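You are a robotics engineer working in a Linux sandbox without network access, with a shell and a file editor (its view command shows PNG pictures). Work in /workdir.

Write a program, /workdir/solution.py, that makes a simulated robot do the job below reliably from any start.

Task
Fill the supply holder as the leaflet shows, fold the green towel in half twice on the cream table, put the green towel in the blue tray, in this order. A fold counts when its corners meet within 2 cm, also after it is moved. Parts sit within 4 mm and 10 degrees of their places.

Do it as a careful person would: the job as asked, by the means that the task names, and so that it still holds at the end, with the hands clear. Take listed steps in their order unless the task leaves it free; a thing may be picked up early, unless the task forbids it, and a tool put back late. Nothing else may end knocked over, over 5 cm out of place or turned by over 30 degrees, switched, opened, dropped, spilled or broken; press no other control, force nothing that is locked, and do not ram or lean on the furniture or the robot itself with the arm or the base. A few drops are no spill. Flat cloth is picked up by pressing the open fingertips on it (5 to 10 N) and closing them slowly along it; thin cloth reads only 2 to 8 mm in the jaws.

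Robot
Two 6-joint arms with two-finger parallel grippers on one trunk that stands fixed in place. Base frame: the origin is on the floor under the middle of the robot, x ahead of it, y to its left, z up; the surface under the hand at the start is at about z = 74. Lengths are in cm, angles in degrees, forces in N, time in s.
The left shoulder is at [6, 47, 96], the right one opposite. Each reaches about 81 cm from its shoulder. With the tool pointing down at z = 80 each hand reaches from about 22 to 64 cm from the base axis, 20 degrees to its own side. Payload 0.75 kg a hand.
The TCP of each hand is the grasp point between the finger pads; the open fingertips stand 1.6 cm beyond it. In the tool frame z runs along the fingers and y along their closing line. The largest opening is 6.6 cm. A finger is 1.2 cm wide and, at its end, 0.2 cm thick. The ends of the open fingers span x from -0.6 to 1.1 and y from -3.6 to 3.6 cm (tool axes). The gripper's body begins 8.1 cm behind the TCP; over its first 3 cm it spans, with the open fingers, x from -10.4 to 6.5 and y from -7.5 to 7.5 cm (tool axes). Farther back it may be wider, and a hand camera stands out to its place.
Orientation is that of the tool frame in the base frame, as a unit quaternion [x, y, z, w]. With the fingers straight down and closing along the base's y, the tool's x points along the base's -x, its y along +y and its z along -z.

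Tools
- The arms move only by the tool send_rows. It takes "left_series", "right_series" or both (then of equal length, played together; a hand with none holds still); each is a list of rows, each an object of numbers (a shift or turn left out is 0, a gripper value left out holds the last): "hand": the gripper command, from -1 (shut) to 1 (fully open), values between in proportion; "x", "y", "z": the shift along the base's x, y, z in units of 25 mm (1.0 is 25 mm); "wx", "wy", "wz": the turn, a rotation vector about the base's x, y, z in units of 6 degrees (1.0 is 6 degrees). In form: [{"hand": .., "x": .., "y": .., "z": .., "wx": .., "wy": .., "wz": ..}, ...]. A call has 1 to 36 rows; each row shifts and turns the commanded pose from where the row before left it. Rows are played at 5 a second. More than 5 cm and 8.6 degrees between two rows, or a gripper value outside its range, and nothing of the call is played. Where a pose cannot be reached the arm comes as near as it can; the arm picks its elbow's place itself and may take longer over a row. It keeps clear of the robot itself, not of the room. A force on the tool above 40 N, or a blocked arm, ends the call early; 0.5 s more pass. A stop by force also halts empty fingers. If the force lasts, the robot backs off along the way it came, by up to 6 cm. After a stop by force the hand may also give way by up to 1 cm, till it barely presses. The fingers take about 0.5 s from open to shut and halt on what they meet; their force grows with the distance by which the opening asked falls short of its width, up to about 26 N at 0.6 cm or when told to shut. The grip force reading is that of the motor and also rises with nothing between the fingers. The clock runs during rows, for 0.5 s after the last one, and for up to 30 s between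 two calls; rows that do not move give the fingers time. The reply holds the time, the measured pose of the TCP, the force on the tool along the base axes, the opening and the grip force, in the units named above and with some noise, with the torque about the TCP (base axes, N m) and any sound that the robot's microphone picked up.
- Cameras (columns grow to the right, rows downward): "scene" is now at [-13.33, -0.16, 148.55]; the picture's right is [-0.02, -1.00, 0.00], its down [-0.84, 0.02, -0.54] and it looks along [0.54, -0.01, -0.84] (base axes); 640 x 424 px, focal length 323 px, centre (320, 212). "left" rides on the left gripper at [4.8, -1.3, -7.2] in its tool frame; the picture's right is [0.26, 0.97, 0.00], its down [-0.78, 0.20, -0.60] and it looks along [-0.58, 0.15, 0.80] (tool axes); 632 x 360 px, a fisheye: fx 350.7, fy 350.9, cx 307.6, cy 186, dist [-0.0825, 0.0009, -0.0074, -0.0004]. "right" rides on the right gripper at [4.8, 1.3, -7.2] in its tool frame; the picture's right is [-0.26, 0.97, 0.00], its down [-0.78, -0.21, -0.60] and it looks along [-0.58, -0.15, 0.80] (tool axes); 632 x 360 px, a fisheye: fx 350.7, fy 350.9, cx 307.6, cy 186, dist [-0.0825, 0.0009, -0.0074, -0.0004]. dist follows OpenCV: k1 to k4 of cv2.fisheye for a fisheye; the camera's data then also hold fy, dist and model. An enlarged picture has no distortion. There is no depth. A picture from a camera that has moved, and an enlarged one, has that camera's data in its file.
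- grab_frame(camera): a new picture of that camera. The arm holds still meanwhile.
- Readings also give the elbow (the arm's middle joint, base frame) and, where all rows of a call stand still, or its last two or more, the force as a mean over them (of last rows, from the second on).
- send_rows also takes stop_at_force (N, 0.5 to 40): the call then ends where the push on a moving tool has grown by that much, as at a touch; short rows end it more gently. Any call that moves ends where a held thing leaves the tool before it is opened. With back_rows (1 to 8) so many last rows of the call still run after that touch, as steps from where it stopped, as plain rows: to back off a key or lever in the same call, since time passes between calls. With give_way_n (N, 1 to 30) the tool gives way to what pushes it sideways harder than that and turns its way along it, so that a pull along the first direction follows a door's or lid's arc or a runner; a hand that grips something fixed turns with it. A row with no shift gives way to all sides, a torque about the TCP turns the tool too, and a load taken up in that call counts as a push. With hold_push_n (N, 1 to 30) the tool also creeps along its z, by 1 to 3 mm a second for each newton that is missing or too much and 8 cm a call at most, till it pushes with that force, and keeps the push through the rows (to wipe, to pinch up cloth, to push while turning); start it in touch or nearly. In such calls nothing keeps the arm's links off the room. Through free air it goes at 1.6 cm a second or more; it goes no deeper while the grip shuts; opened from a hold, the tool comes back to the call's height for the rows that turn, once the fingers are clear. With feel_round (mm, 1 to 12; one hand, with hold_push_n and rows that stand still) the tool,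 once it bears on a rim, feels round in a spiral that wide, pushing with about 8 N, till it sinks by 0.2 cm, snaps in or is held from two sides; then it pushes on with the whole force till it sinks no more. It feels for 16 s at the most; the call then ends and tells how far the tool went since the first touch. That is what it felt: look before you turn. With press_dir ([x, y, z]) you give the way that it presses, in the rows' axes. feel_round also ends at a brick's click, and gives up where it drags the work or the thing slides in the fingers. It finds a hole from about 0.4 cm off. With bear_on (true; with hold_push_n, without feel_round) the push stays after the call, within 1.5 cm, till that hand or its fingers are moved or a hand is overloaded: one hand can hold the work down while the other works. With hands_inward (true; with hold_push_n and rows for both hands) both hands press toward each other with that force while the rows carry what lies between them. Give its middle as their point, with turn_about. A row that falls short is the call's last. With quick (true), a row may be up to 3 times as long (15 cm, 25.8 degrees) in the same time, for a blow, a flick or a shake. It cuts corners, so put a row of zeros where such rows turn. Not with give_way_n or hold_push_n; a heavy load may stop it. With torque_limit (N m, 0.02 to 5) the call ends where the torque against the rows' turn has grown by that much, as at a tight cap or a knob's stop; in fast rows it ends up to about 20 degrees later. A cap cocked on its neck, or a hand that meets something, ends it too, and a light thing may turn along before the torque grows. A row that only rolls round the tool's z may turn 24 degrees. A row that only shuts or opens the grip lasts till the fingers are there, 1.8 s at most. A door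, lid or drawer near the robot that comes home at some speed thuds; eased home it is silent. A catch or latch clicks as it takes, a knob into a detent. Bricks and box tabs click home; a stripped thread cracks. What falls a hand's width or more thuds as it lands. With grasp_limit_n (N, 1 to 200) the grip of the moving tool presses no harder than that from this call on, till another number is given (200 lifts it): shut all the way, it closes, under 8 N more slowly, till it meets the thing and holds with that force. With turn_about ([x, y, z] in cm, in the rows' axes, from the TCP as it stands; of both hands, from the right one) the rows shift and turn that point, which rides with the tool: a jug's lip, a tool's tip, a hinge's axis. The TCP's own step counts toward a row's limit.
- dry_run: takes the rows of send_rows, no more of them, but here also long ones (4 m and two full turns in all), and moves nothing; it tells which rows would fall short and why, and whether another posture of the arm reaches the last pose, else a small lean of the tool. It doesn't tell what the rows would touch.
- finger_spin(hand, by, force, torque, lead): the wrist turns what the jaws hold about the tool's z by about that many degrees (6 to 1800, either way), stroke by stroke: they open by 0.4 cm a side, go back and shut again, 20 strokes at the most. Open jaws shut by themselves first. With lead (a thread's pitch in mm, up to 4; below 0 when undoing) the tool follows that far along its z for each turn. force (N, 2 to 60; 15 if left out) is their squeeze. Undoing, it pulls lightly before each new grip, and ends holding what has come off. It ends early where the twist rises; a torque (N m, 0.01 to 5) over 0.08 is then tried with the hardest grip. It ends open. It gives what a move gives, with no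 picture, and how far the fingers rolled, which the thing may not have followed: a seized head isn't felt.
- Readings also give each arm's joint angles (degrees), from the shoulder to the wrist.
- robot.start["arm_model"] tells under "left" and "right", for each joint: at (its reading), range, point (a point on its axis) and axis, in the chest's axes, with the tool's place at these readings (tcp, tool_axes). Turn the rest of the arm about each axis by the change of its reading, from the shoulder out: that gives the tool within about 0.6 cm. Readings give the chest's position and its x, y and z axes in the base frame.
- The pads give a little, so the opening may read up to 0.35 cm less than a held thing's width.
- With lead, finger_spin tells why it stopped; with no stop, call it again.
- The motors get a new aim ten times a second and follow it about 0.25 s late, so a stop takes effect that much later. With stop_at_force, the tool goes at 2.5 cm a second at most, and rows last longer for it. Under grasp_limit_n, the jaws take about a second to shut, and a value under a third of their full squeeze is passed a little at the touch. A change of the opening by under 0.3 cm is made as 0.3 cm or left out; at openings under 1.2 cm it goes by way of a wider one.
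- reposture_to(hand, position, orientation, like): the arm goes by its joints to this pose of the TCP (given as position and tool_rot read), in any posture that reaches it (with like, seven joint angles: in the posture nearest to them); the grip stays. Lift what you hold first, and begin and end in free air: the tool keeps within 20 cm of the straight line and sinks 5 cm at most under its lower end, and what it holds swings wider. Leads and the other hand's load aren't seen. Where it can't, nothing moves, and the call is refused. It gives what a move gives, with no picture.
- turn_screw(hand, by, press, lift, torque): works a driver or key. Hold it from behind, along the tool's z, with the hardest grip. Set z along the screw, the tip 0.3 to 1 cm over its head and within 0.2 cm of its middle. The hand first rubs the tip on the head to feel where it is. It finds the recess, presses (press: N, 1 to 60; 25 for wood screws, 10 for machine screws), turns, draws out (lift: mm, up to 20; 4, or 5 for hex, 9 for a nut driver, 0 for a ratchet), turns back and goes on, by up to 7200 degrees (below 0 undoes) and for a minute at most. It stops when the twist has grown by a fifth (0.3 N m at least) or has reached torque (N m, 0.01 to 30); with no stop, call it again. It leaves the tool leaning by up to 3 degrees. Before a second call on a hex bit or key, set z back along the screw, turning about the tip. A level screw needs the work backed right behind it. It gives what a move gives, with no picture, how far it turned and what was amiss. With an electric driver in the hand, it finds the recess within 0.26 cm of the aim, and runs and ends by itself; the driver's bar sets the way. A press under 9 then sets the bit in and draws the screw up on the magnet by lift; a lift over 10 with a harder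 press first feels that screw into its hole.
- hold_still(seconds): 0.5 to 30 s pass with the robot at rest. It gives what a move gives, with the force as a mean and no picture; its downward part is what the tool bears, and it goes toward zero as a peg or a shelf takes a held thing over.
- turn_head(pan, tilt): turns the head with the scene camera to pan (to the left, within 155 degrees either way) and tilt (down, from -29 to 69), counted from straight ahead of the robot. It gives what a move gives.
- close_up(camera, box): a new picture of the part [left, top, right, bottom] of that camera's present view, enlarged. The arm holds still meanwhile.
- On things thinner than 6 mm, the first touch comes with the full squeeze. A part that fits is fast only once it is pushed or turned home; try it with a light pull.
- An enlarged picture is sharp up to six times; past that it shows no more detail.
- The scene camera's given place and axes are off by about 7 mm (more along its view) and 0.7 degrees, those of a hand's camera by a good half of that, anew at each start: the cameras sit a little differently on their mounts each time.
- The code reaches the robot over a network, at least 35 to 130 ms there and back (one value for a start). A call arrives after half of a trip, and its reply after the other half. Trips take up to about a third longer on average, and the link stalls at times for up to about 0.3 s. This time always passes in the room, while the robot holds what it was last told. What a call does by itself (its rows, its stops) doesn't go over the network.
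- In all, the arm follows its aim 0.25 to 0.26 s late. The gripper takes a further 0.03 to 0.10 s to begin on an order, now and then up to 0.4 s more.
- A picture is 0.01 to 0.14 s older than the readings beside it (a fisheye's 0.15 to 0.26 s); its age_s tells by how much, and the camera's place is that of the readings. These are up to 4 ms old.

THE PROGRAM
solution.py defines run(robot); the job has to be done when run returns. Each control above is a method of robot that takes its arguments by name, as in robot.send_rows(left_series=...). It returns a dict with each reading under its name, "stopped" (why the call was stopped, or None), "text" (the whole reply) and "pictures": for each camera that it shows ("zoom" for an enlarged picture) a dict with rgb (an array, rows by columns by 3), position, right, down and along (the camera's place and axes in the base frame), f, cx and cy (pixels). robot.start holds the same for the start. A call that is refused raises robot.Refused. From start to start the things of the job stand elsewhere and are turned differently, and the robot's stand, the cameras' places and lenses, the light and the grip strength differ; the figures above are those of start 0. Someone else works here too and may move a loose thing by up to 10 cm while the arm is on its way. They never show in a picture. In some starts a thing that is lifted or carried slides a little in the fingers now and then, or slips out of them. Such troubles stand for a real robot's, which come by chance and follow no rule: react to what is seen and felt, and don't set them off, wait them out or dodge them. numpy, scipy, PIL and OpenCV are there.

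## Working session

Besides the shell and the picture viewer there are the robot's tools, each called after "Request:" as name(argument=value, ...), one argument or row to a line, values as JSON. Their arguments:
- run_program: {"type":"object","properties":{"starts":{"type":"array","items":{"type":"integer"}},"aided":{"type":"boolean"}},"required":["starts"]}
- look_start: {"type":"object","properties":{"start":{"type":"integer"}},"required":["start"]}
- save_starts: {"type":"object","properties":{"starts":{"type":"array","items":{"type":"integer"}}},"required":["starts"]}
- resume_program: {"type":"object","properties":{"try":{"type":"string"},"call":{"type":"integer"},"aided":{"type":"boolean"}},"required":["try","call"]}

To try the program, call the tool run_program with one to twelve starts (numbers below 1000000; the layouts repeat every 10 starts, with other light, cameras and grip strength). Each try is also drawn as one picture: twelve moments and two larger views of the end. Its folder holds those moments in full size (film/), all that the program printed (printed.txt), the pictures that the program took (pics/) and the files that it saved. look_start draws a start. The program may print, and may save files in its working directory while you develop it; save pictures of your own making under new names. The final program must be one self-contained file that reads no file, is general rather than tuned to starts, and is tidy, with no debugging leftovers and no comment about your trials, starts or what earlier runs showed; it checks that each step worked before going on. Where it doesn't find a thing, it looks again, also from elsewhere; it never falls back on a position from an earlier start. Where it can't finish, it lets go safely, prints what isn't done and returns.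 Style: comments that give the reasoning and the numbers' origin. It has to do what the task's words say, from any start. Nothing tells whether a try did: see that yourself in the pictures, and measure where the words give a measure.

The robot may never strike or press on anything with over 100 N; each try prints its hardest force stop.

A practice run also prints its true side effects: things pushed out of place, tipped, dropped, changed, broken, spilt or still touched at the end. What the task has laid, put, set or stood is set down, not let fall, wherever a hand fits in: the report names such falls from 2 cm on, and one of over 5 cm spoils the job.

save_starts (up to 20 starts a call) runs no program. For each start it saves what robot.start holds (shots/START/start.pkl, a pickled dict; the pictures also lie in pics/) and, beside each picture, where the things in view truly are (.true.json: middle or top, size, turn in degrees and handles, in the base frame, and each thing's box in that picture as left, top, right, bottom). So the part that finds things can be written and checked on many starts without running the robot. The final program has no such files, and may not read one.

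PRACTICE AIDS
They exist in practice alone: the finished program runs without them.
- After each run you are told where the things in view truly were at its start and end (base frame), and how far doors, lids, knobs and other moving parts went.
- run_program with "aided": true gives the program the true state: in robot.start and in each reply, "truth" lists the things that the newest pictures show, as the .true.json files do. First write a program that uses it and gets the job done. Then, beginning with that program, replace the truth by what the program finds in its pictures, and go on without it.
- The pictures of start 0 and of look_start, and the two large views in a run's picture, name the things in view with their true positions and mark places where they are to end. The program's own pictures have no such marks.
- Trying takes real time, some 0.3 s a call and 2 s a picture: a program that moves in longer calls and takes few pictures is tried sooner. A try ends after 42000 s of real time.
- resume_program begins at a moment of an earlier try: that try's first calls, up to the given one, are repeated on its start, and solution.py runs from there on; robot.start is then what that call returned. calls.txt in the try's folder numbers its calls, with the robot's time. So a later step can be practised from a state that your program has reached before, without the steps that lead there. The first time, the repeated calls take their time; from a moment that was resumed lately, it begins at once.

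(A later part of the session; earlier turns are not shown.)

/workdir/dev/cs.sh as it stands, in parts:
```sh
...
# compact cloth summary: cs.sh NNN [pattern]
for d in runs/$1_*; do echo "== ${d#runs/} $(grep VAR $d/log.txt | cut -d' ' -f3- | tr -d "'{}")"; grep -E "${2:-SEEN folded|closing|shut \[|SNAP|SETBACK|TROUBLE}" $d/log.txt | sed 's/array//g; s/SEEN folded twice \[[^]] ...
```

View /workdir/pics/a.png

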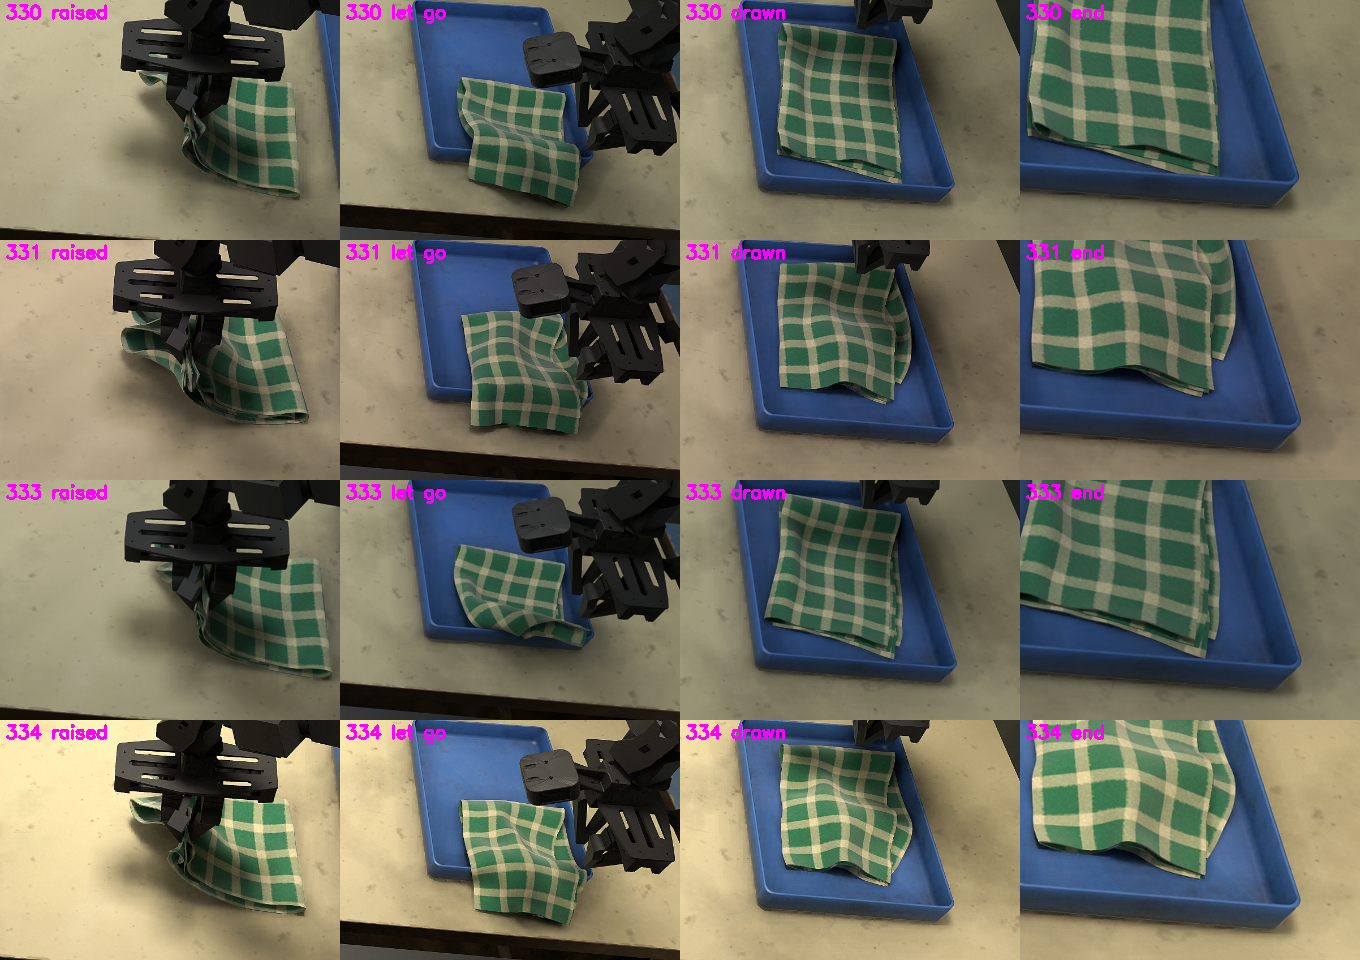

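View /workdir/pics/b.png

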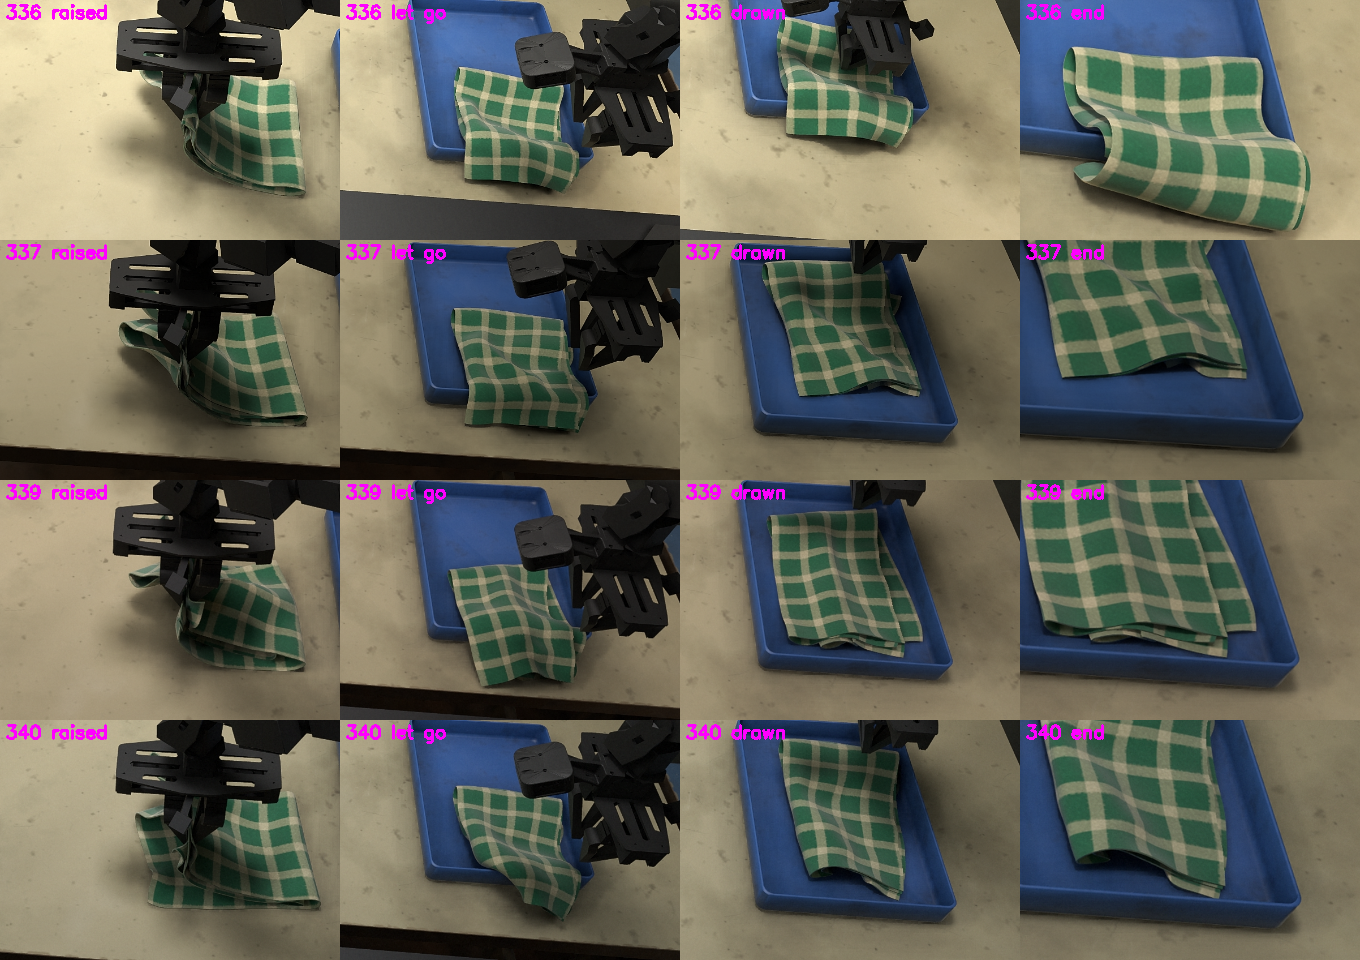

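```bash
cd /workdir && for s in 330 331 332 333 334 335 336 337 338 339 340 341; do echo "== $s"; grep -h -E "SW level|SW end" runs/080_start$s/log.txt | tail -2 | cut -c1-110;  grep -h -E "REC (level 5|shut 6|raised|over|let go|drawn|patted)" runs/080_start$s/log.txt | sed 's/\[[0-9]*\] REC //' | cut -c1-130; done
```

```text
== 330
[1498]   SW level w 6.5 tilt 3.7 in 5.88 out -0.6 F -4.4 16.1 T 0.23
[1571]   SW end w 0.76 tilt 8.0 in 6.09 out 5.34 F 9.0 16.9 T -0.04
level 5 6.5 [33.7, -0.2, 74.1]+[[0.0, -0.6, 0.3], [-0.4, -1.2, 0.7], [0.0, -1.4, 0.0]] max 1.4 top 76.6
shut 6 0.76 [33.2, -5.7, 74.2]+[[0.2, 0.1, 0.3], [-0.5, 0.4, 4.5], [0.1, -0.1, -0.1]] max 4.7 top 79.1
raised 7 0.59 [33.3, -6.2, 80.8]+[[0.2, 0.1, 0.2], [-0.4, -0.4, 4.5], [0.3, 0.0, -0.4]] max 5.0 top 85.3
over 8 0.5 [29.4, -39.8, 79.1]+[[-0.1, 0.1, 0.1], [-0.2, 0.2, 4.3], [0.0, 0.5, -0.6]] max 4.9 top 83.4
let go 9 3.0 [26.8, -39.5, 74.1]+[[-0.1, 0.4, 0.7], [-0.5, 0.1, 1.5], [2.8, 0.6, 0.0]] max 3.7 top 79.8
drawn 11 0.0 [34.0, -38.8, 74.5]+[[0.7, 0.4, 0.2], [1.2, 0.0, 0.5], [1.7, 0.0, 0.0]] max 1.7 top 76.8
patted 14 0.0 [33.4, -38.9, 74.5]+[[0.7, 0.4, 0.2], [1.2, 0.1, 0.5], [1.7, 0.0, 0.0]] max 1.7 top 76.8
== 331
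[1419]   SW level w 6.34 tilt 4.0 in 5.72 out -0.6 F -5.0 18.6 T 0.11
[1480]   SW end w 0.56 tilt 7.3 in 5.57 out 5.01 F 9.0 16.3 T -0.06
level 5 6.34 [36.0, 1.6, 74.1]+[[-0.2, -1.1, 0.4], [-0.3, -1.6, 1.1], [0.1, -1.8, 0.0]] max 2.0 top 76.6
shut 6 0.56 [35.7, -3.9, 74.4]+[[-1.7, 0.6, 3.0], [-2.0, -0.1, 3.2], [0.4, -0.2, 0.6]] max 3.8 top 78.4
raised 7 0.43 [35.8, -4.2, 80.8]+[[-1.7, -0.8, 2.6], [-1.9, -1.5, 2.8], [0.4, -0.2, 0.6]] max 3.7 top 84.3
over 8 0.4 [30.6, -39.2, 79.1]+[[0.4, -1.5, 2.8], [1.3, -1.7, 3.0], [0.4, 0.6, 0.7]] max 3.7 top 82.5
let go 9 2.97 [29.8, -40.3, 74.3]+[[-1.7, -0.2, 0.7], [-1.9, -0.1, 1.3], [0.1, 0.4, 2.1]] max 2.4 top 79.0
drawn 11 0.0 [36.9, -37.5, 74.5]+[[0.1, -0.5, 0.5], [0.3, -0.9, 0.8], [2.5, -2.1, 0.6]] max 3.3 top 77.6
patted 14 0.0 [35.6, -38.0, 74.5]+[[0.3, -0.5, 0.2], [0.5, -0.9, 0.3], [3.3, -2.3, 0.0]] max 4.0 top 77.1
== 332
[1503]   SW level w 6.45 tilt 3.7 in 5.65 out -0.78 F -2.6 16.0 T 0.22
[1565]   SW end w 0.86 tilt 7.8 in 5.89 out 5.04 F 8.4 16.3 T -0.05
level 5 6.45 [35.6, -0.7, 74.1]+[[0.0, -0.8, 0.4], [0.1, -1.2, 1.4], [0.3, -1.5, 0.0]] max 1.8 top 76.3
shut 6 0.86 [35.2, -6.0, 74.3]+[[-0.2, 0.7, 4.2], [-0.2, 0.6, 4.4], [1.4, -0.5, 1.2]] max 4.4 top 78.8
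raised 7 0.47 [35.6, -6.4, 81.1]+[[-0.3, 0.3, 3.9], [-0.3, 0.2, 4.1], [1.2, -0.1, 0.7]] max 4.1 top 85.2
over 8 0.47 [33.9, -39.6, 79.4]+[[0.3, -0.3, 3.9], [0.3, -0.1, 4.1], [0.3, 1.2, 0.6]] max 4.1 top 83.5
let go 9 2.96 [30.6, -38.8, 74.1]+[[0.2, -0.1, 0.3], [0.2, 0.0, 0.5], [2.5, 1.0, 0.0]] max 2.7 top 79.5
drawn 11 0.0 [39.2, -38.2, 74.5]+[[0.8, -0.5, 0.5], [1.0, -0.3, 0.7], [1.6, 0.1, 0.0]] max 1.6 top 76.8
patted 14 0.0 [38.7, -38.2, 74.5]+[[0.8, -0.5, 0.5], [0.9, -0.3, 0.6], [1.5, 0.1, 0.0]] max 1.5 top 76.6
== 333
[1436]   SW level w 6.48 tilt 3.7 in 5.89 out -0.58 F -1.9 16.2 T 0.22
[1513]   SW end w 0.7 tilt 8.3 in 6.33 out 5.64 F 8.6 15.2 T -0.06
level 5 6.48 [33.2, 1.6, 74.2]+[[0.2, -0.3, 0.2], [0.0, -0.7, 1.2], [0.2, -1.3, -0.1]] max 1.4 top 76.1
shut 6 0.7 [32.9, -4.1, 75.1]+[[0.3, 0.1, 0.2], [-0.2, -0.5, 4.2], [0.8, -0.2, -0.5]] max 4.8 top 79.3
raised 7 0.55 [33.1, -5.5, 79.7]+[[0.3, 0.1, 0.2], [0.1, -0.8, 4.2], [0.8, -0.2, -0.5]] max 4.8 top 83.9
over 8 0.48 [30.9, -39.6, 79.8]+[[-0.1, 0.2, 0.1], [0.9, 0.4, 4.1], [0.2, 0.7, -0.5]] max 4.7 top 83.9
let go 9 3.0 [29.3, -39.7, 79.4]+[[-0.2, 0.3, 0.9], [0.5, 0.3, 3.0], [1.0, 0.7, -0.8]] max 3.9 top 82.7
drawn 11 0.0 [34.5, -38.1, 74.5]+[[0.7, 0.4, 0.3], [0.9, 0.9, 1.1], [1.6, -0.9, 0.0]] max 2.2 top 76.7
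patted 14 0.0 [34.1, -38.0, 74.5]+[[0.7, 0.3, 0.3], [0.9, 0.8, 0.9], [1.6, -1.1, 0.0]] max 2.2 top 76.7
== 334
[1572]   SW level w 6.46 tilt 3.5 in 5.64 out -0.8 F -3.1 18.1 T -0.09
[1641]   SW end w 0.92 tilt 7.5 in 5.86 out 4.95 F 7.7 15.7 T -0.11
level 5 6.46 [34.7, 1.4, 74.2]+[[0.0, -1.0, 0.5], [-0.1, -1.3, 1.2], [0.2, -1.3, -0.1]] max 1.8 top 76.2
shut 6 0.92 [35.5, -2.7, 75.1]+[[-1.5, -1.0, 2.8], [-1.6, -2.1, 2.9], [-0.8, -0.6, 0.0]] max 3.9 top 78.0
raised 7 0.37 [34.7, -3.0, 81.0]+[[-0.6, -1.2, 3.2], [-0.7, -1.4, 3.3], [0.5, -1.1, 0.0]] max 3.7 top 84.3
over 8 0.37 [28.3, -39.2, 79.3]+[[1.5, -0.6, 3.3], [1.6, -0.5, 3.4], [-0.4, 0.7, -1.1]] max 5.1 top 82.7
let go 9 2.96 [27.8, -39.3, 74.1]+[[-1.2, -0.1, 0.9], [-1.4, 0.1, 1.0], [1.1, 0.3, 0.8]] max 2.5 top 79.5
drawn 11 0.0 [36.3, -37.6, 74.5]+[[0.4, -0.2, 0.2], [0.3, -0.3, 0.3], [1.6, -1.0, 0.0]] max 1.9 top 78.0
patted 14 0.0 [35.6, -38.0, 74.5]+[[0.3, -0.2, 0.1], [0.2, -0.3, 0.3], [1.8, -0.9, 0.0]] max 2.0 top 77.8
== 335
[1558]   SW level w 6.42 tilt 3.7 in 5.77 out -0.64 F -5.4 16.9 T 0.23
[1637]   SW end w 0.68 tilt 7.6 in 6.04 out 5.37 F 9.0 16.8 T -0.1
level 5 6.42 [32.2, 0.4, 74.2]+[[-0.1, -0.8, 0.2], [-0.2, -1.1, 1.0], [0.1, -1.3, -0.1]] max 1.5 top 76.1
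shut 6 0.68 [31.5, -5.0, 74.7]+[[0.1, 0.1, 0.6], [-0.3, -0.7, 4.5], [0.2, -0.2, -0.6]] max 5.1 top 79.2
raised 7 0.49 [31.8, -5.5, 81.5]+[[0.0, 0.2, 0.4], [-0.1, -0.9, 4.2], [0.2, -0.1, -0.9]] max 5.2 top 85.7
over 8 0.47 [30.6, -39.9, 79.6]+[[-0.2, 0.0, 0.6], [0.7, 0.2, 4.3], [0.0, 0.2, -0.9]] max 5.2 top 83.9
let go 9 2.96 [31.2, -40.1, 74.1]+[[-1.6, -0.1, 0.0], [-3.2, 0.2, 0.8], [0.3, 0.0, 0.5]] max 3.5 top 78.5
drawn 11 0.0 [34.0, -39.2, 74.5]+[[0.8, -0.2, 0.3], [0.9, 0.1, 0.7], [1.4, -0.3, 0.0]] max 1.4 top 76.7
patted 14 0.0 [33.5, -39.3, 74.5]+[[0.8, -0.1, 0.3], [0.9, 0.1, 0.6], [1.4, -0.3, 0.0]] max 1.4 top 76.7
== 336
[1496]   SW level w 6.43 tilt 3.7 in 5.85 out -0.56 F -1.2 17.6 T 0.25
[1556]   SW end w 0.9 tilt 7.8 in 6.32 out 5.43 F 8.5 17.5 T -0.07
level 5 6.43 [34.2, 0.7, 74.1]+[[0.2, -0.5, 0.3], [0.0, -1.0, 1.1], [0.3, -1.3, 0.0]] max 1.5 top 76.6
shut 6 0.9 [33.9, -4.9, 74.6]+[[0.3, 0.1, 0.2], [0.1, 0.6, 2.5], [0.3, -0.2, -0.5]] max 3.1 top 78.4
raised 7 0.8 [33.9, -5.0, 81.1]+[[0.4, 0.1, 0.2], [0.1, 0.3, 2.6], [0.4, 0.0, -0.7]] max 3.3 top 84.4
over 8 0.54 [25.5, -39.9, 79.2]+[[-0.1, 0.3, 0.3], [-0.4, 0.3, 2.9], [-0.1, 0.6, -0.9]] max 3.8 top 82.4
let go 9 3.04 [24.8, -38.6, 74.1]+[[-1.2, -0.1, 1.0], [-1.8, -0.1, 1.7], [0.3, 0.5, 1.2]] max 2.5 top 79.3
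drawn 11 0.0 [34.6, -38.5, 74.1]+[[-1.2, 0.0, 0.9], [-1.8, -0.1, 1.7], [0.3, 0.5, 1.2]] max 2.5 top 79.3
patted 14 0.0 [29.1, -42.5, 74.2]+[[-1.1, 0.2, 0.1], [-1.5, 0.3, -0.1], [0.1, 1.3, 0.3]] max 1.9 top 79.9
== 337
[1598]   SW level w 6.6 tilt 4.3 in 5.28 out -1.3 F -2.6 15.7 T -0.25
[1654]   SW end w 0.39 tilt 9.0 in 5.43 out 5.04 F 8.1 16.5 T -0.11
level 5 6.6 [41.5, 1.4, 74.3]+[[0.1, -1.0, 0.5], [0.2, -1.4, 1.1], [0.0, -1.8, -0.2]] max 1.8 top 76.1
shut 6 0.39 [40.6, -3.8, 74.5]+[[-1.0, -0.1, 3.0], [-0.5, -0.1, 3.2], [0.4, -0.4, 0.2]] max 3.2 top 77.7
raised 7 0.36 [40.5, -4.0, 81.1]+[[-0.6, -0.7, 2.9], [-0.1, -0.6, 3.0], [0.5, -0.4, 0.1]] max 3.1 top 84.1
over 8 0.33 [39.6, -39.0, 79.2]+[[1.7, -0.9, 3.3], [1.6, 0.0, 3.4], [11.8, -3.6, -3.2]] max 12.7 top 82.6
let go 9 3.03 [40.8, -40.3, 75.0]+[[-2.5, -0.1, 0.3], [-2.6, 0.2, 1.3], [10.3, -2.3, 1.0]] max 13.1 top 78.8
drawn 11 0.0 [48.1, -41.4, 74.5]+[[0.6, -0.3, 0.5], [0.8, 0.2, 0.8], [14.1, -1.2, 1.2]] max 14.2 top 77.5
patted 14 0.0 [47.9, -41.6, 74.5]+[[0.6, -0.1, 0.3], [0.8, 0.5, 0.5], [14.5, -1.0, 0.7]] max 14.6 top 77.3
== 338
[1516]   SW level w 6.51 tilt 4.0 in 5.75 out -0.75 F -0.5 16.1 T -0.11
[1563]   SW end w 0.81 tilt 7.5 in 5.99 out 5.18 F 9.0 16.3 T -0.05
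level 5 6.51 [37.2, 3.6, 74.2]+[[0.1, -0.6, 0.2], [0.1, -0.9, 0.9], [0.2, -1.3, -0.1]] max 1.3 top 76.4
shut 6 0.81 [36.3, -1.7, 75.0]+[[0.3, 0.1, 0.3], [0.3, 0.3, 0.5], [0.3, -0.1, -0.8]] max 1.4 top 77.4
raised 7 0.75 [36.2, -2.0, 81.6]+[[0.4, 0.2, 0.4], [0.3, 0.3, 0.6], [0.2, 0.1, -1.1]] max 1.7 top 83.8
over 8 0.66 [29.2, -39.5, 79.4]+[[-0.2, 0.3, 0.6], [-0.3, 0.2, 0.9], [-0.1, 0.1, -1.1]] max 2.0 top 81.9
let go 9 3.06 [26.9, -38.1, 74.1]+[[0.1, 0.1, 1.9], [-0.6, 0.0, 2.4], [2.2, 0.1, 0.0]] max 3.7 top 80.6
drawn 11 0.0 [33.8, -39.1, 74.5]+[[0.8, 0.3, 0.3], [1.2, 0.2, 0.6], [1.6, -0.3, 0.0]] max 1.6 top 76.8
patted 14 0.0 [33.1, -39.2, 74.5]+[[0.8, 0.3, 0.3], [1.1, 0.2, 0.5], [1.7, -0.3, 0.0]] max 1.7 top 76.7
== 339
[1510]   SW level w 6.6 tilt 2.9 in 5.54 out -1.05 F -7.7 15.2 T -0.28
[1582]   SW end w 0.42 tilt 7.6 in 5.8 out 5.38 F 8.7 17.0 T 0.0
level 5 6.6 [37.0, 0.4, 74.3]+[[-0.1, -0.9, 0.4], [-0.3, -1.2, 0.8], [0.2, -1.2, -0.2]] max 1.5 top 77.6
shut 6 0.42 [35.9, -4.4, 74.1]+[[0.4, -0.1, 2.4], [-0.2, -2.0, 3.4], [0.6, -0.5, 0.1]] max 3.9 top 79.1
raised 7 0.4 [36.1, -4.7, 80.4]+[[0.4, -0.3, 2.6], [0.2, -2.5, 3.3], [0.7, -0.5, 0.2]] max 4.1 top 85.0
over 8 0.38 [28.8, -39.4, 78.1]+[[0.5, 0.3, 2.7], [1.0, -0.7, 3.3], [0.6, 0.7, 0.6]] max 3.5 top 82.7
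let go 9 2.98 [27.5, -40.3, 74.1]+[[-0.9, 1.1, 1.3], [-0.9, 0.4, 1.3], [2.3, -0.1, 0.0]] max 3.7 top 79.4
drawn 11 0.0 [34.6, -39.2, 74.5]+[[0.8, 0.8, 0.9], [1.4, -0.3, 0.7], [2.3, -2.8, 0.0]] max 4.0 top 76.9
patted 14 0.0 [34.2, -39.5, 74.5]+[[0.7, 1.0, 0.8], [1.3, -0.1, 0.7], [2.4, -2.7, 0.0]] max 4.1 top 76.5
== 340
[1385]   SW level w 6.45 tilt 3.6 in 5.72 out -0.72 F -2.1 16.8 T 0.03
[1451]   SW end w 1.13 tilt 7.4 in 6.1 out 4.98 F 10.0 17.4 T -0.13
level 5 6.45 [33.7, 1.3, 74.3]+[[0.0, -1.2, 0.4], [0.1, -1.6, 1.2], [0.3, -1.5, -0.2]] max 2.0 top 76.3
shut 6 1.13 [34.3, -2.5, 74.6]+[[-1.4, -1.5, 3.2], [-1.3, -2.6, 3.2], [-0.4, -1.4, -0.2]] max 4.3 top 77.8
raised 7 0.38 [34.0, -3.2, 80.7]+[[-0.9, -1.4, 3.3], [-0.8, -1.7, 3.3], [-2.3, 2.1, -6.3]] max 10.4 top 84.0
over 8 0.35 [29.4, -39.3, 79.1]+[[0.9, -0.4, 3.3], [1.2, -0.3, 3.2], [12.5, -3.3, -4.6]] max 14.3 top 82.4
let go 9 2.97 [28.8, -39.0, 74.1]+[[-1.6, 0.6, 1.0], [-1.5, 0.5, 1.3], [13.2, -3.6, 0.4]] max 15.4 top 79.8
drawn 11 0.0 [34.5, -38.6, 74.5]+[[0.7, -0.4, 0.2], [1.0, -0.6, 0.3], [17.0, -3.9, 0.0]] max 17.4 top 77.5
patted 14 0.0 [34.0, -38.8, 74.5]+[[0.8, -0.4, 0.2], [1.0, -0.6, 0.3], [17.6, -3.8, 0.0]] max 18.0 top 77.1
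== 341
[1449]   SW level w 6.44 tilt 3.6 in 5.78 out -0.64 F -2.1 16.9 T 0.1
[1502]   SW end w 0.66 tilt 7.9 in 6.15 out 5.5 F 8.1 16.9 T -0.05
level 5 6.44 [36.4, 2.6, 74.1]+[[-0.2, -0.9, 0.3], [-0.1, -1.3, 1.5], [0.4, -1.5, 0.0]] max 2.0 top 76.4
shut 6 0.66 [36.2, -2.9, 74.5]+[[-1.3, -0.1, 4.0], [-1.5, -1.0, 4.2], [0.3, -0.2, -0.1]] max 4.7 top 78.7
raised 7 0.46 [36.1, -3.3, 81.0]+[[-1.2, -0.3, 3.8], [-1.0, -1.7, 3.8], [0.4, -0.2, -0.2]] max 4.5 top 85.1
over 8 0.46 [30.3, -39.5, 79.0]+[[0.5, -1.2, 3.9], [1.7, -0.8, 4.0], [0.4, 0.5, 0.0]] max 4.4 top 83.2
let go 9 3.04 [29.8, -38.3, 74.1]+[[-1.7, -0.6, 1.1], [-2.1, -0.8, 1.9], [0.9, 0.1, 1.9]] max 3.1 top 80.0
drawn 11 0.0 [34.5, -38.9, 74.5]+[[0.9, -0.2, 0.5], [1.2, -0.2, 0.9], [1.5, -0.1, 0.0]] max 1.5 top 76.5
patted 14 0.0 [34.0, -39.0, 74.5]+[[0.8, -0.2, 0.4], [1.1, -0.2, 0.8], [1.4, -0.1, 0.0]] max 1.4 top 76.5
```

```bash
cd /workdir && python3 dev/recm2.py pics/a.png 4 0.55 080:330:5 080:330:6 080:330:7 080:330:8 080:331:5 080:331:6 080:331:7 080:331:8 080:337:5 080:337:6 080:337:7 080:337:8 080:339:5 080:339:6 080:339:7 080:339:8 080:340:5 080:340:6 080:340:7 080:340:8; cat dev/recm2.py
```

```text
import pickle,sys,cv2,numpy as np
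# recm2.py out cols scale run:idx ...
out,cols,sc=sys.argv[1],int(sys.argv[2]),float(sys.argv[3]); ims=[]
for a in sys.argv[4:]:
    n,st,i=a.split(':'); r=pickle.load(open(f'runs/{n}_start{st}/rec.pkl','rb'))[int(i)]
    im=r['view']['rgb'][:,50:582,::-1].copy(); cv2.putText(im,f"{n} {st} {r['name']} {r['width']:.2f}",(100,20),0,.7,(255,0,255),2)
    ims.append(cv2.resize(im,None,fx=sc,fy=sc,interpolation=cv2.INTER_AREA))
ims+=[ims[0]*0]*(-len(ims)%cols)
cv2.imwrite(out,np.vstack([np.hstack(ims[i:i+cols]) for i in range(0,len(ims),cols)]))
```

View /workdir/pics/a.png

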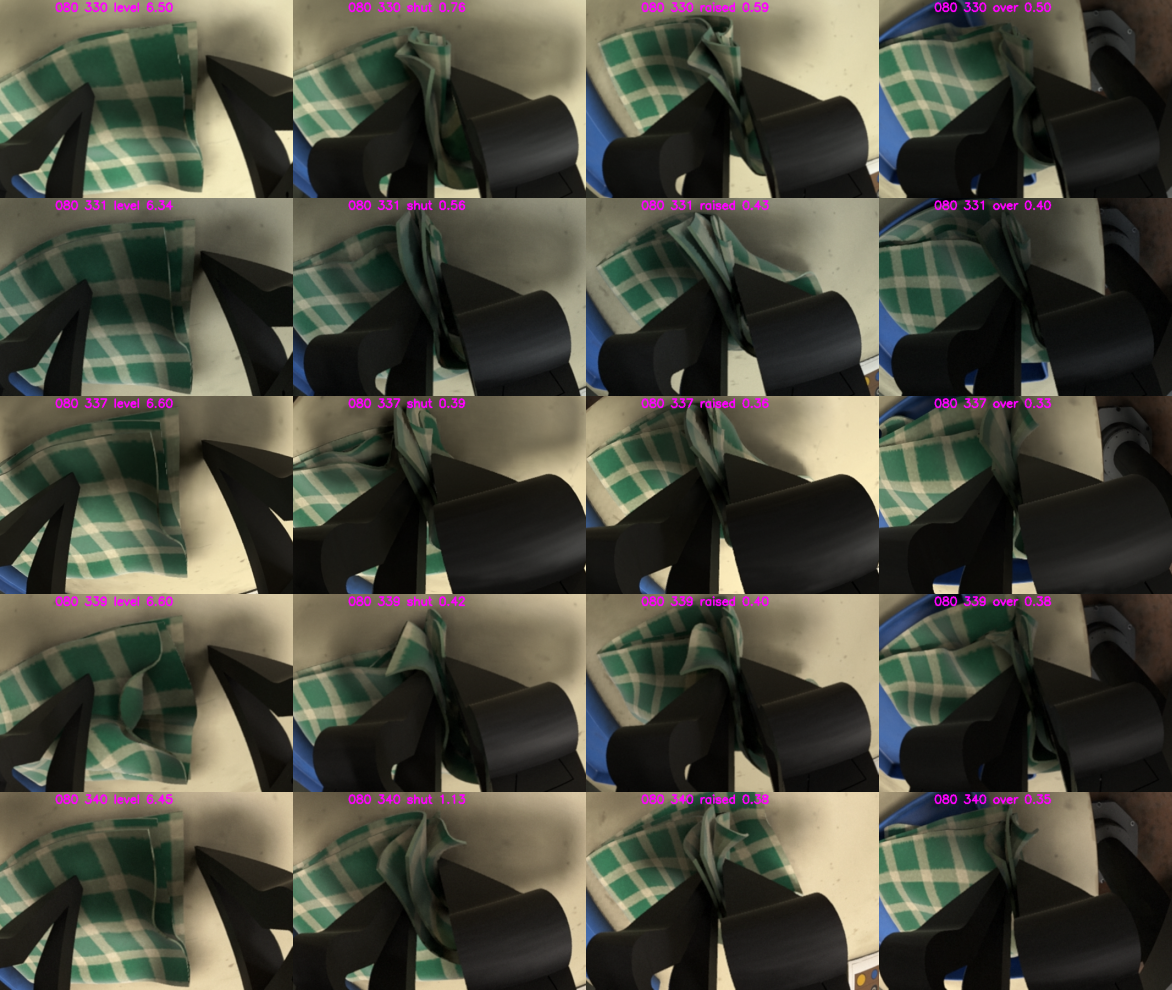

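```bash
cd /workdir && cat dev/t3.py; grep -n -E "SW|REC|carried|END|SNAP" runs/079_start321/log.txt | tail -24 | cut -c1-170; grep -n -E "SW|REC|carried|END|SNAP" runs/076_start*/log.txt | tail -22 | cut -c1-190
```

```text
import glob,re,sys
# one line per run: strip | tail | pack | end
for n in sys.argv[1:]:
  for d in sorted(glob.glob(f'runs/{n}_*')):
    try: L=open(d+'/log.txt').read().split('\n')
    except: continue
    g=lambda p,k=0:([l for l in L if p in l] or [''])[k]
    def C(l):
        m=re.search(r'\+(\[\[.*\]\]) max (\S+) top (\S+)',l); return (eval(m.group(1)),m.group(2),m.group(3)) if m else None
    f=lambda c:' '.join('%4.1f'%v for v in c)
    out=[d[5:8],d[-3:],re.sub(r".*VAR |[{}' ]",'',g('VAR'))]
    s=C(g('SEEN folded once',-1))
    if s: out.append('dxR %4.1f L %s'%(s[0][1][0]-s[0][0][0],f(s[0][2][:2])))
    s=C(g('dragged'))
    if s: out.append('tail %s turn %4s'%(f(s[0][2][:2]),g('  turn').split()[2]))
    s=C(g('SEEN folded twice',-1))
    if s: out.append('| %s, %s, %s =%s'%(f(s[0][0][:2]),f(s[0][1]),f(s[0][2][:2]),s[1]))
    s=C(g('SNAP END',-1))
    if s: out.append('| %s, %s, %s =%s'%(f(s[0][0]),f(s[0][1]),f(s[0][2][:2]),s[1]))
    out+=[re.sub(r'.*(SETBACK|TROUBLE)',r'\1',l)[:60] for l in L if 'SETBACK' in l or 'TROUBLE' in l]
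    print(' '.join(out))
42:[1176]   carried [(array([-0.05,  0.13,  0.23]), 0.28)] None
44:[1213] REC pinned 2 0.26 [32.9, 1.0, 74.1]+[[1.2, -1.8, 3.6], [1.3, -6.6, 0.8], [-0.2, -1.5, 0.0]] max 6.8 top 77.7
46:[1252] REC opened 3 6.47 [33.2, 0.1, 74.1]+[[1.0, -0.1, 0.2], [1.7, -4.5, 3.5], [-0.1, -1.5, 0.0]] max 5.9 top 77.6
50:[1305] REC pat 4 0.0 [33.4, 0.5, 74.1]+[[0.3, -0.2, 0.1], [0.6, -0.6, 0.2], [-0.2, -1.6, -0.1]] max 1.6 top 76.0
59:[1423]   SW level w 6.42 tilt 3.8 in 5.81 out -0.6 F -5.4 16.9 T 0.38
60:[1426] REC level 5 6.42 [33.4, 0.5, 74.1]+[[0.3, -0.2, 0.2], [0.5, -0.7, 1.3], [-0.1, -1.5, 0.0]] max 1.6 top 76.1
62:[1506]   SW end w 0.77 tilt 7.7 in 5.91 out 5.15 F 9.4 16.0 T -0.05
63:[1510] REC shut 6 0.77 [33.1, -4.9, 74.2]+[[0.3, 0.0, 0.2], [-0.4, -0.6, 5.1], [0.2, -0.2, -0.1]] max 5.2 top 79.4
64:[1552]   carried [(array([ 0.11, -1.84, -2.09]), 0.46)] None
65:[1573]   carried [(array([ 0.09, -0.07, -0.15]), 0.46)] None
66:[1579] REC raised 7 0.46 [33.2, -5.1, 80.6]+[[0.4, 0.0, 0.3], [-0.2, -0.9, 5.0], [0.3, -0.2, -0.1]] max 5.2 top 85.6
67:[1617]   carried [(array([0.33, 0.7 , 0.17]), 0.46)] None
68:[1620] REC hung 8 0.46 [33.6, -9.3, 96.0]+[[0.3, 0.0, 0.2], [-0.3, -0.9, 4.9], [0.2, -0.1, -0.2]] max 5.2 top 100.9
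69:[1708]   carried [(array([-0.  , -0.21,  0.29]), 0.46)] None
70:[1756]   carried [(array([0.11, 0.06, 0.89]), 0.46)] None
71:[1776]   carried [(array([-0.07,  0.18,  0.17]), 0.46)] None
72:[1818] REC pinned 9 0.46 [35.5, -39.2, 75.4]+[[0.0, 0.3, 0.3], [0.8, -0.1, 5.0], [0.1, 0.3, -0.1]] max 5.2 top 80.4
74:[1857] REC opened 10 6.34 [39.9, -41.5, 75.5]+[[-1.4, 0.9, -1.0], [-2.1, 1.4, 1.2], [-0.3, 1.2, -0.7]] max 2.8 top 77.0
76:[1873] REC lifted 11 6.36 [39.4, -41.9, 74.7]+[[-1.5, 1.4, -0.2], [-2.6, 2.0, 1.6], [0.0, 1.1, -0.1]] max 3.6 top 77.0
79:[1914] REC pat 12 0.0 [39.4, -42.0, 74.9]+[[-2.1, 1.1, -0.2], [-2.4, 1.9, 0.7], [-0.1, 1.1, -0.3]] max 3.1 top 76.9
82:[1951] REC pat 13 0.0 [38.8, -42.2, 74.6]+[[-2.2, 1.4, 0.0], [-2.6, 2.2, 0.2], [0.5, 1.2, -0.1]] max 3.4 top 76.8
85:[1988] REC pat 14 0.0 [38.5, -42.2, 74.7]+[[-2.2, 1.5, -0.2], [-2.6, 2.3, 0.1], [0.7, 1.2, 0.0]] max 3.5 top 76.8
86:[2003] REC patted 15 0.0 [38.3, -42.3, 74.9]+[[-2.1, 1.5, -0.4], [-2.6, 2.3, 0.7], [0.8, 1.2, 0.2]] max 3.6 top 76.8
87:[2018] SNAP END 11 [38.3, -42.3, 74.9]+[[-2.1, 1.5, -0.4], [-2.6, 2.3, 0.7], [0.8, 1.2, 0.2]] max 3.6 top 76.8 0.0 [ 25.4  -49.71 107.21]
runs/076_start319/log.txt:41:[850] SNAP HUNG 4 [31.1, -0.2, 74.3]+[[3.5, -32.0, 17.3], [4.9, -32.3, 15.1], [0.7, -1.0, -0.2]] max 36.5 top 93.0 0.26 [ 39.14 -28.75  90.36]
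runs/076_start319/log.txt:45:[892]   carried [(array([ 0.23, -0.36,  0.03]), 0.26)] None
runs/076_start319/log.txt:46:[911]   carried [(array([-0.34, -0.18, -0.02]), 0.26)] None
runs/076_start319/log.txt:48:[938] REC pinned 2 0.26 [31.1, -0.2, 74.2]+[[-0.3, -3.2, 3.5], [0.8, -7.3, 0.6], [0.8, -1.0, -0.1]] max 7.4 top 77.7
runs/076_start319/log.txt:50:[962] REC opened 3 6.42 [31.7, -1.0, 74.1]+[[-0.8, -1.0, 0.3], [-0.4, -1.7, 2.3], [0.7, -1.0, 0.0]] max 2.9 top 76.4
runs/076_start319/log.txt:54:[1021] REC pat 4 0.0 [31.8, -0.7, 74.1]+[[-0.8, -1.1, 0.1], [-0.6, -1.2, 0.2], [0.7, -1.0, -0.1]] max 1.5 top 76.3
runs/076_start319/log.txt:55:[1038] REC patted 5 0.0 [31.7, -0.8, 74.3]+[[-0.8, -1.1, 0.2], [-0.6, -1.3, 1.0], [0.8, -1.0, -0.2]] max 1.9 top 76.3
runs/076_start319/log.txt:64:[1144]   SW level w 6.45 tilt 3.3 in 5.78 out -0.66 F -1.0 17.1 T -0.15
runs/076_start319/log.txt:65:[1147] REC level 6 6.45 [31.8, -0.6, 74.2]+[[-0.8, -1.1, 0.3], [-0.6, -1.4, 1.2], [0.8, -1.1, -0.1]] max 1.9 top 76.3
runs/076_start319/log.txt:67:[1203]   SW end w 0.62 tilt 7.6 in 5.91 out 5.29 F 8.1 16.6 T -0.08
runs/076_start319/log.txt:68:[1207] REC shut 7 0.62 [31.8, -6.2, 74.8]+[[-1.7, 0.1, 3.4], [-1.8, -0.7, 3.4], [0.9, -0.3, -0.6]] max 4.8 top 78.7
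runs/076_start319/log.txt:69:[1241]   carried [(array([ 0.19, -1.43, -1.87]), 0.55)] None
runs/076_start319/log.txt:70:[1244] REC hung 8 0.55 [32.0, -12.5, 94.5]+[[-1.4, 0.0, 3.5], [-1.4, -1.3, 3.5], [0.9, -0.3, -0.7]] max 4.9 top 98.0
runs/076_start319/log.txt:71:[1300]   carried [(array([ 0.07, -0.21, -0.02]), 0.52)] None
runs/076_start319/log.txt:72:[1334]   carried [(array([0.1 , 0.  , 1.04]), 0.52)] None
runs/076_start319/log.txt:73:[1351]   carried [(array([0.06, 0.17, 0.08]), 0.52)] None
runs/076_start319/log.txt:74:[1392] REC pinned 9 0.52 [35.7, -39.3, 75.5]+[[0.1, -1.2, 3.4], [2.2, -0.6, 3.3], [0.2, 0.9, -0.9]] max 4.9 top 79.1
runs/076_start319/log.txt:76:[1459] REC opened 10 6.37 [38.3, -40.7, 74.5]+[[0.1, -0.8, 1.1], [-0.2, -0.5, 1.4], [2.5, 3.1, 0.0]] max 4.7 top 76.6
runs/076_start319/log.txt:78:[1484] REC lifted 11 6.4 [38.0, -40.7, 74.5]+[[0.0, -0.8, 1.1], [-0.2, -0.5, 1.4], [2.7, 3.0, 0.0]] max 4.8 top 76.6
runs/076_start319/log.txt:81:[1549] REC pat 12 0.0 [38.0, -40.7, 74.5]+[[0.4, -0.7, 0.1], [0.1, -0.3, 0.6], [2.7, 3.0, -0.1]] max 4.4 top 76.6
runs/076_start319/log.txt:82:[1576] REC patted 13 0.0 [37.7, -40.7, 74.5]+[[0.4, -0.8, 0.1], [0.2, -0.5, 0.3], [2.9, 3.0, 0.0]] max 4.5 top 76.6
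runs/076_start319/log.txt:83:[1599] SNAP END 10 [37.7, -40.7, 74.5]+[[0.4, -0.8, 0.1], [0.2, -0.5, 0.3], [2.9, 3.0, 0.0]] max 4.5 top 76.6 0.0 [ 25.42 -49.56 107.12]
```

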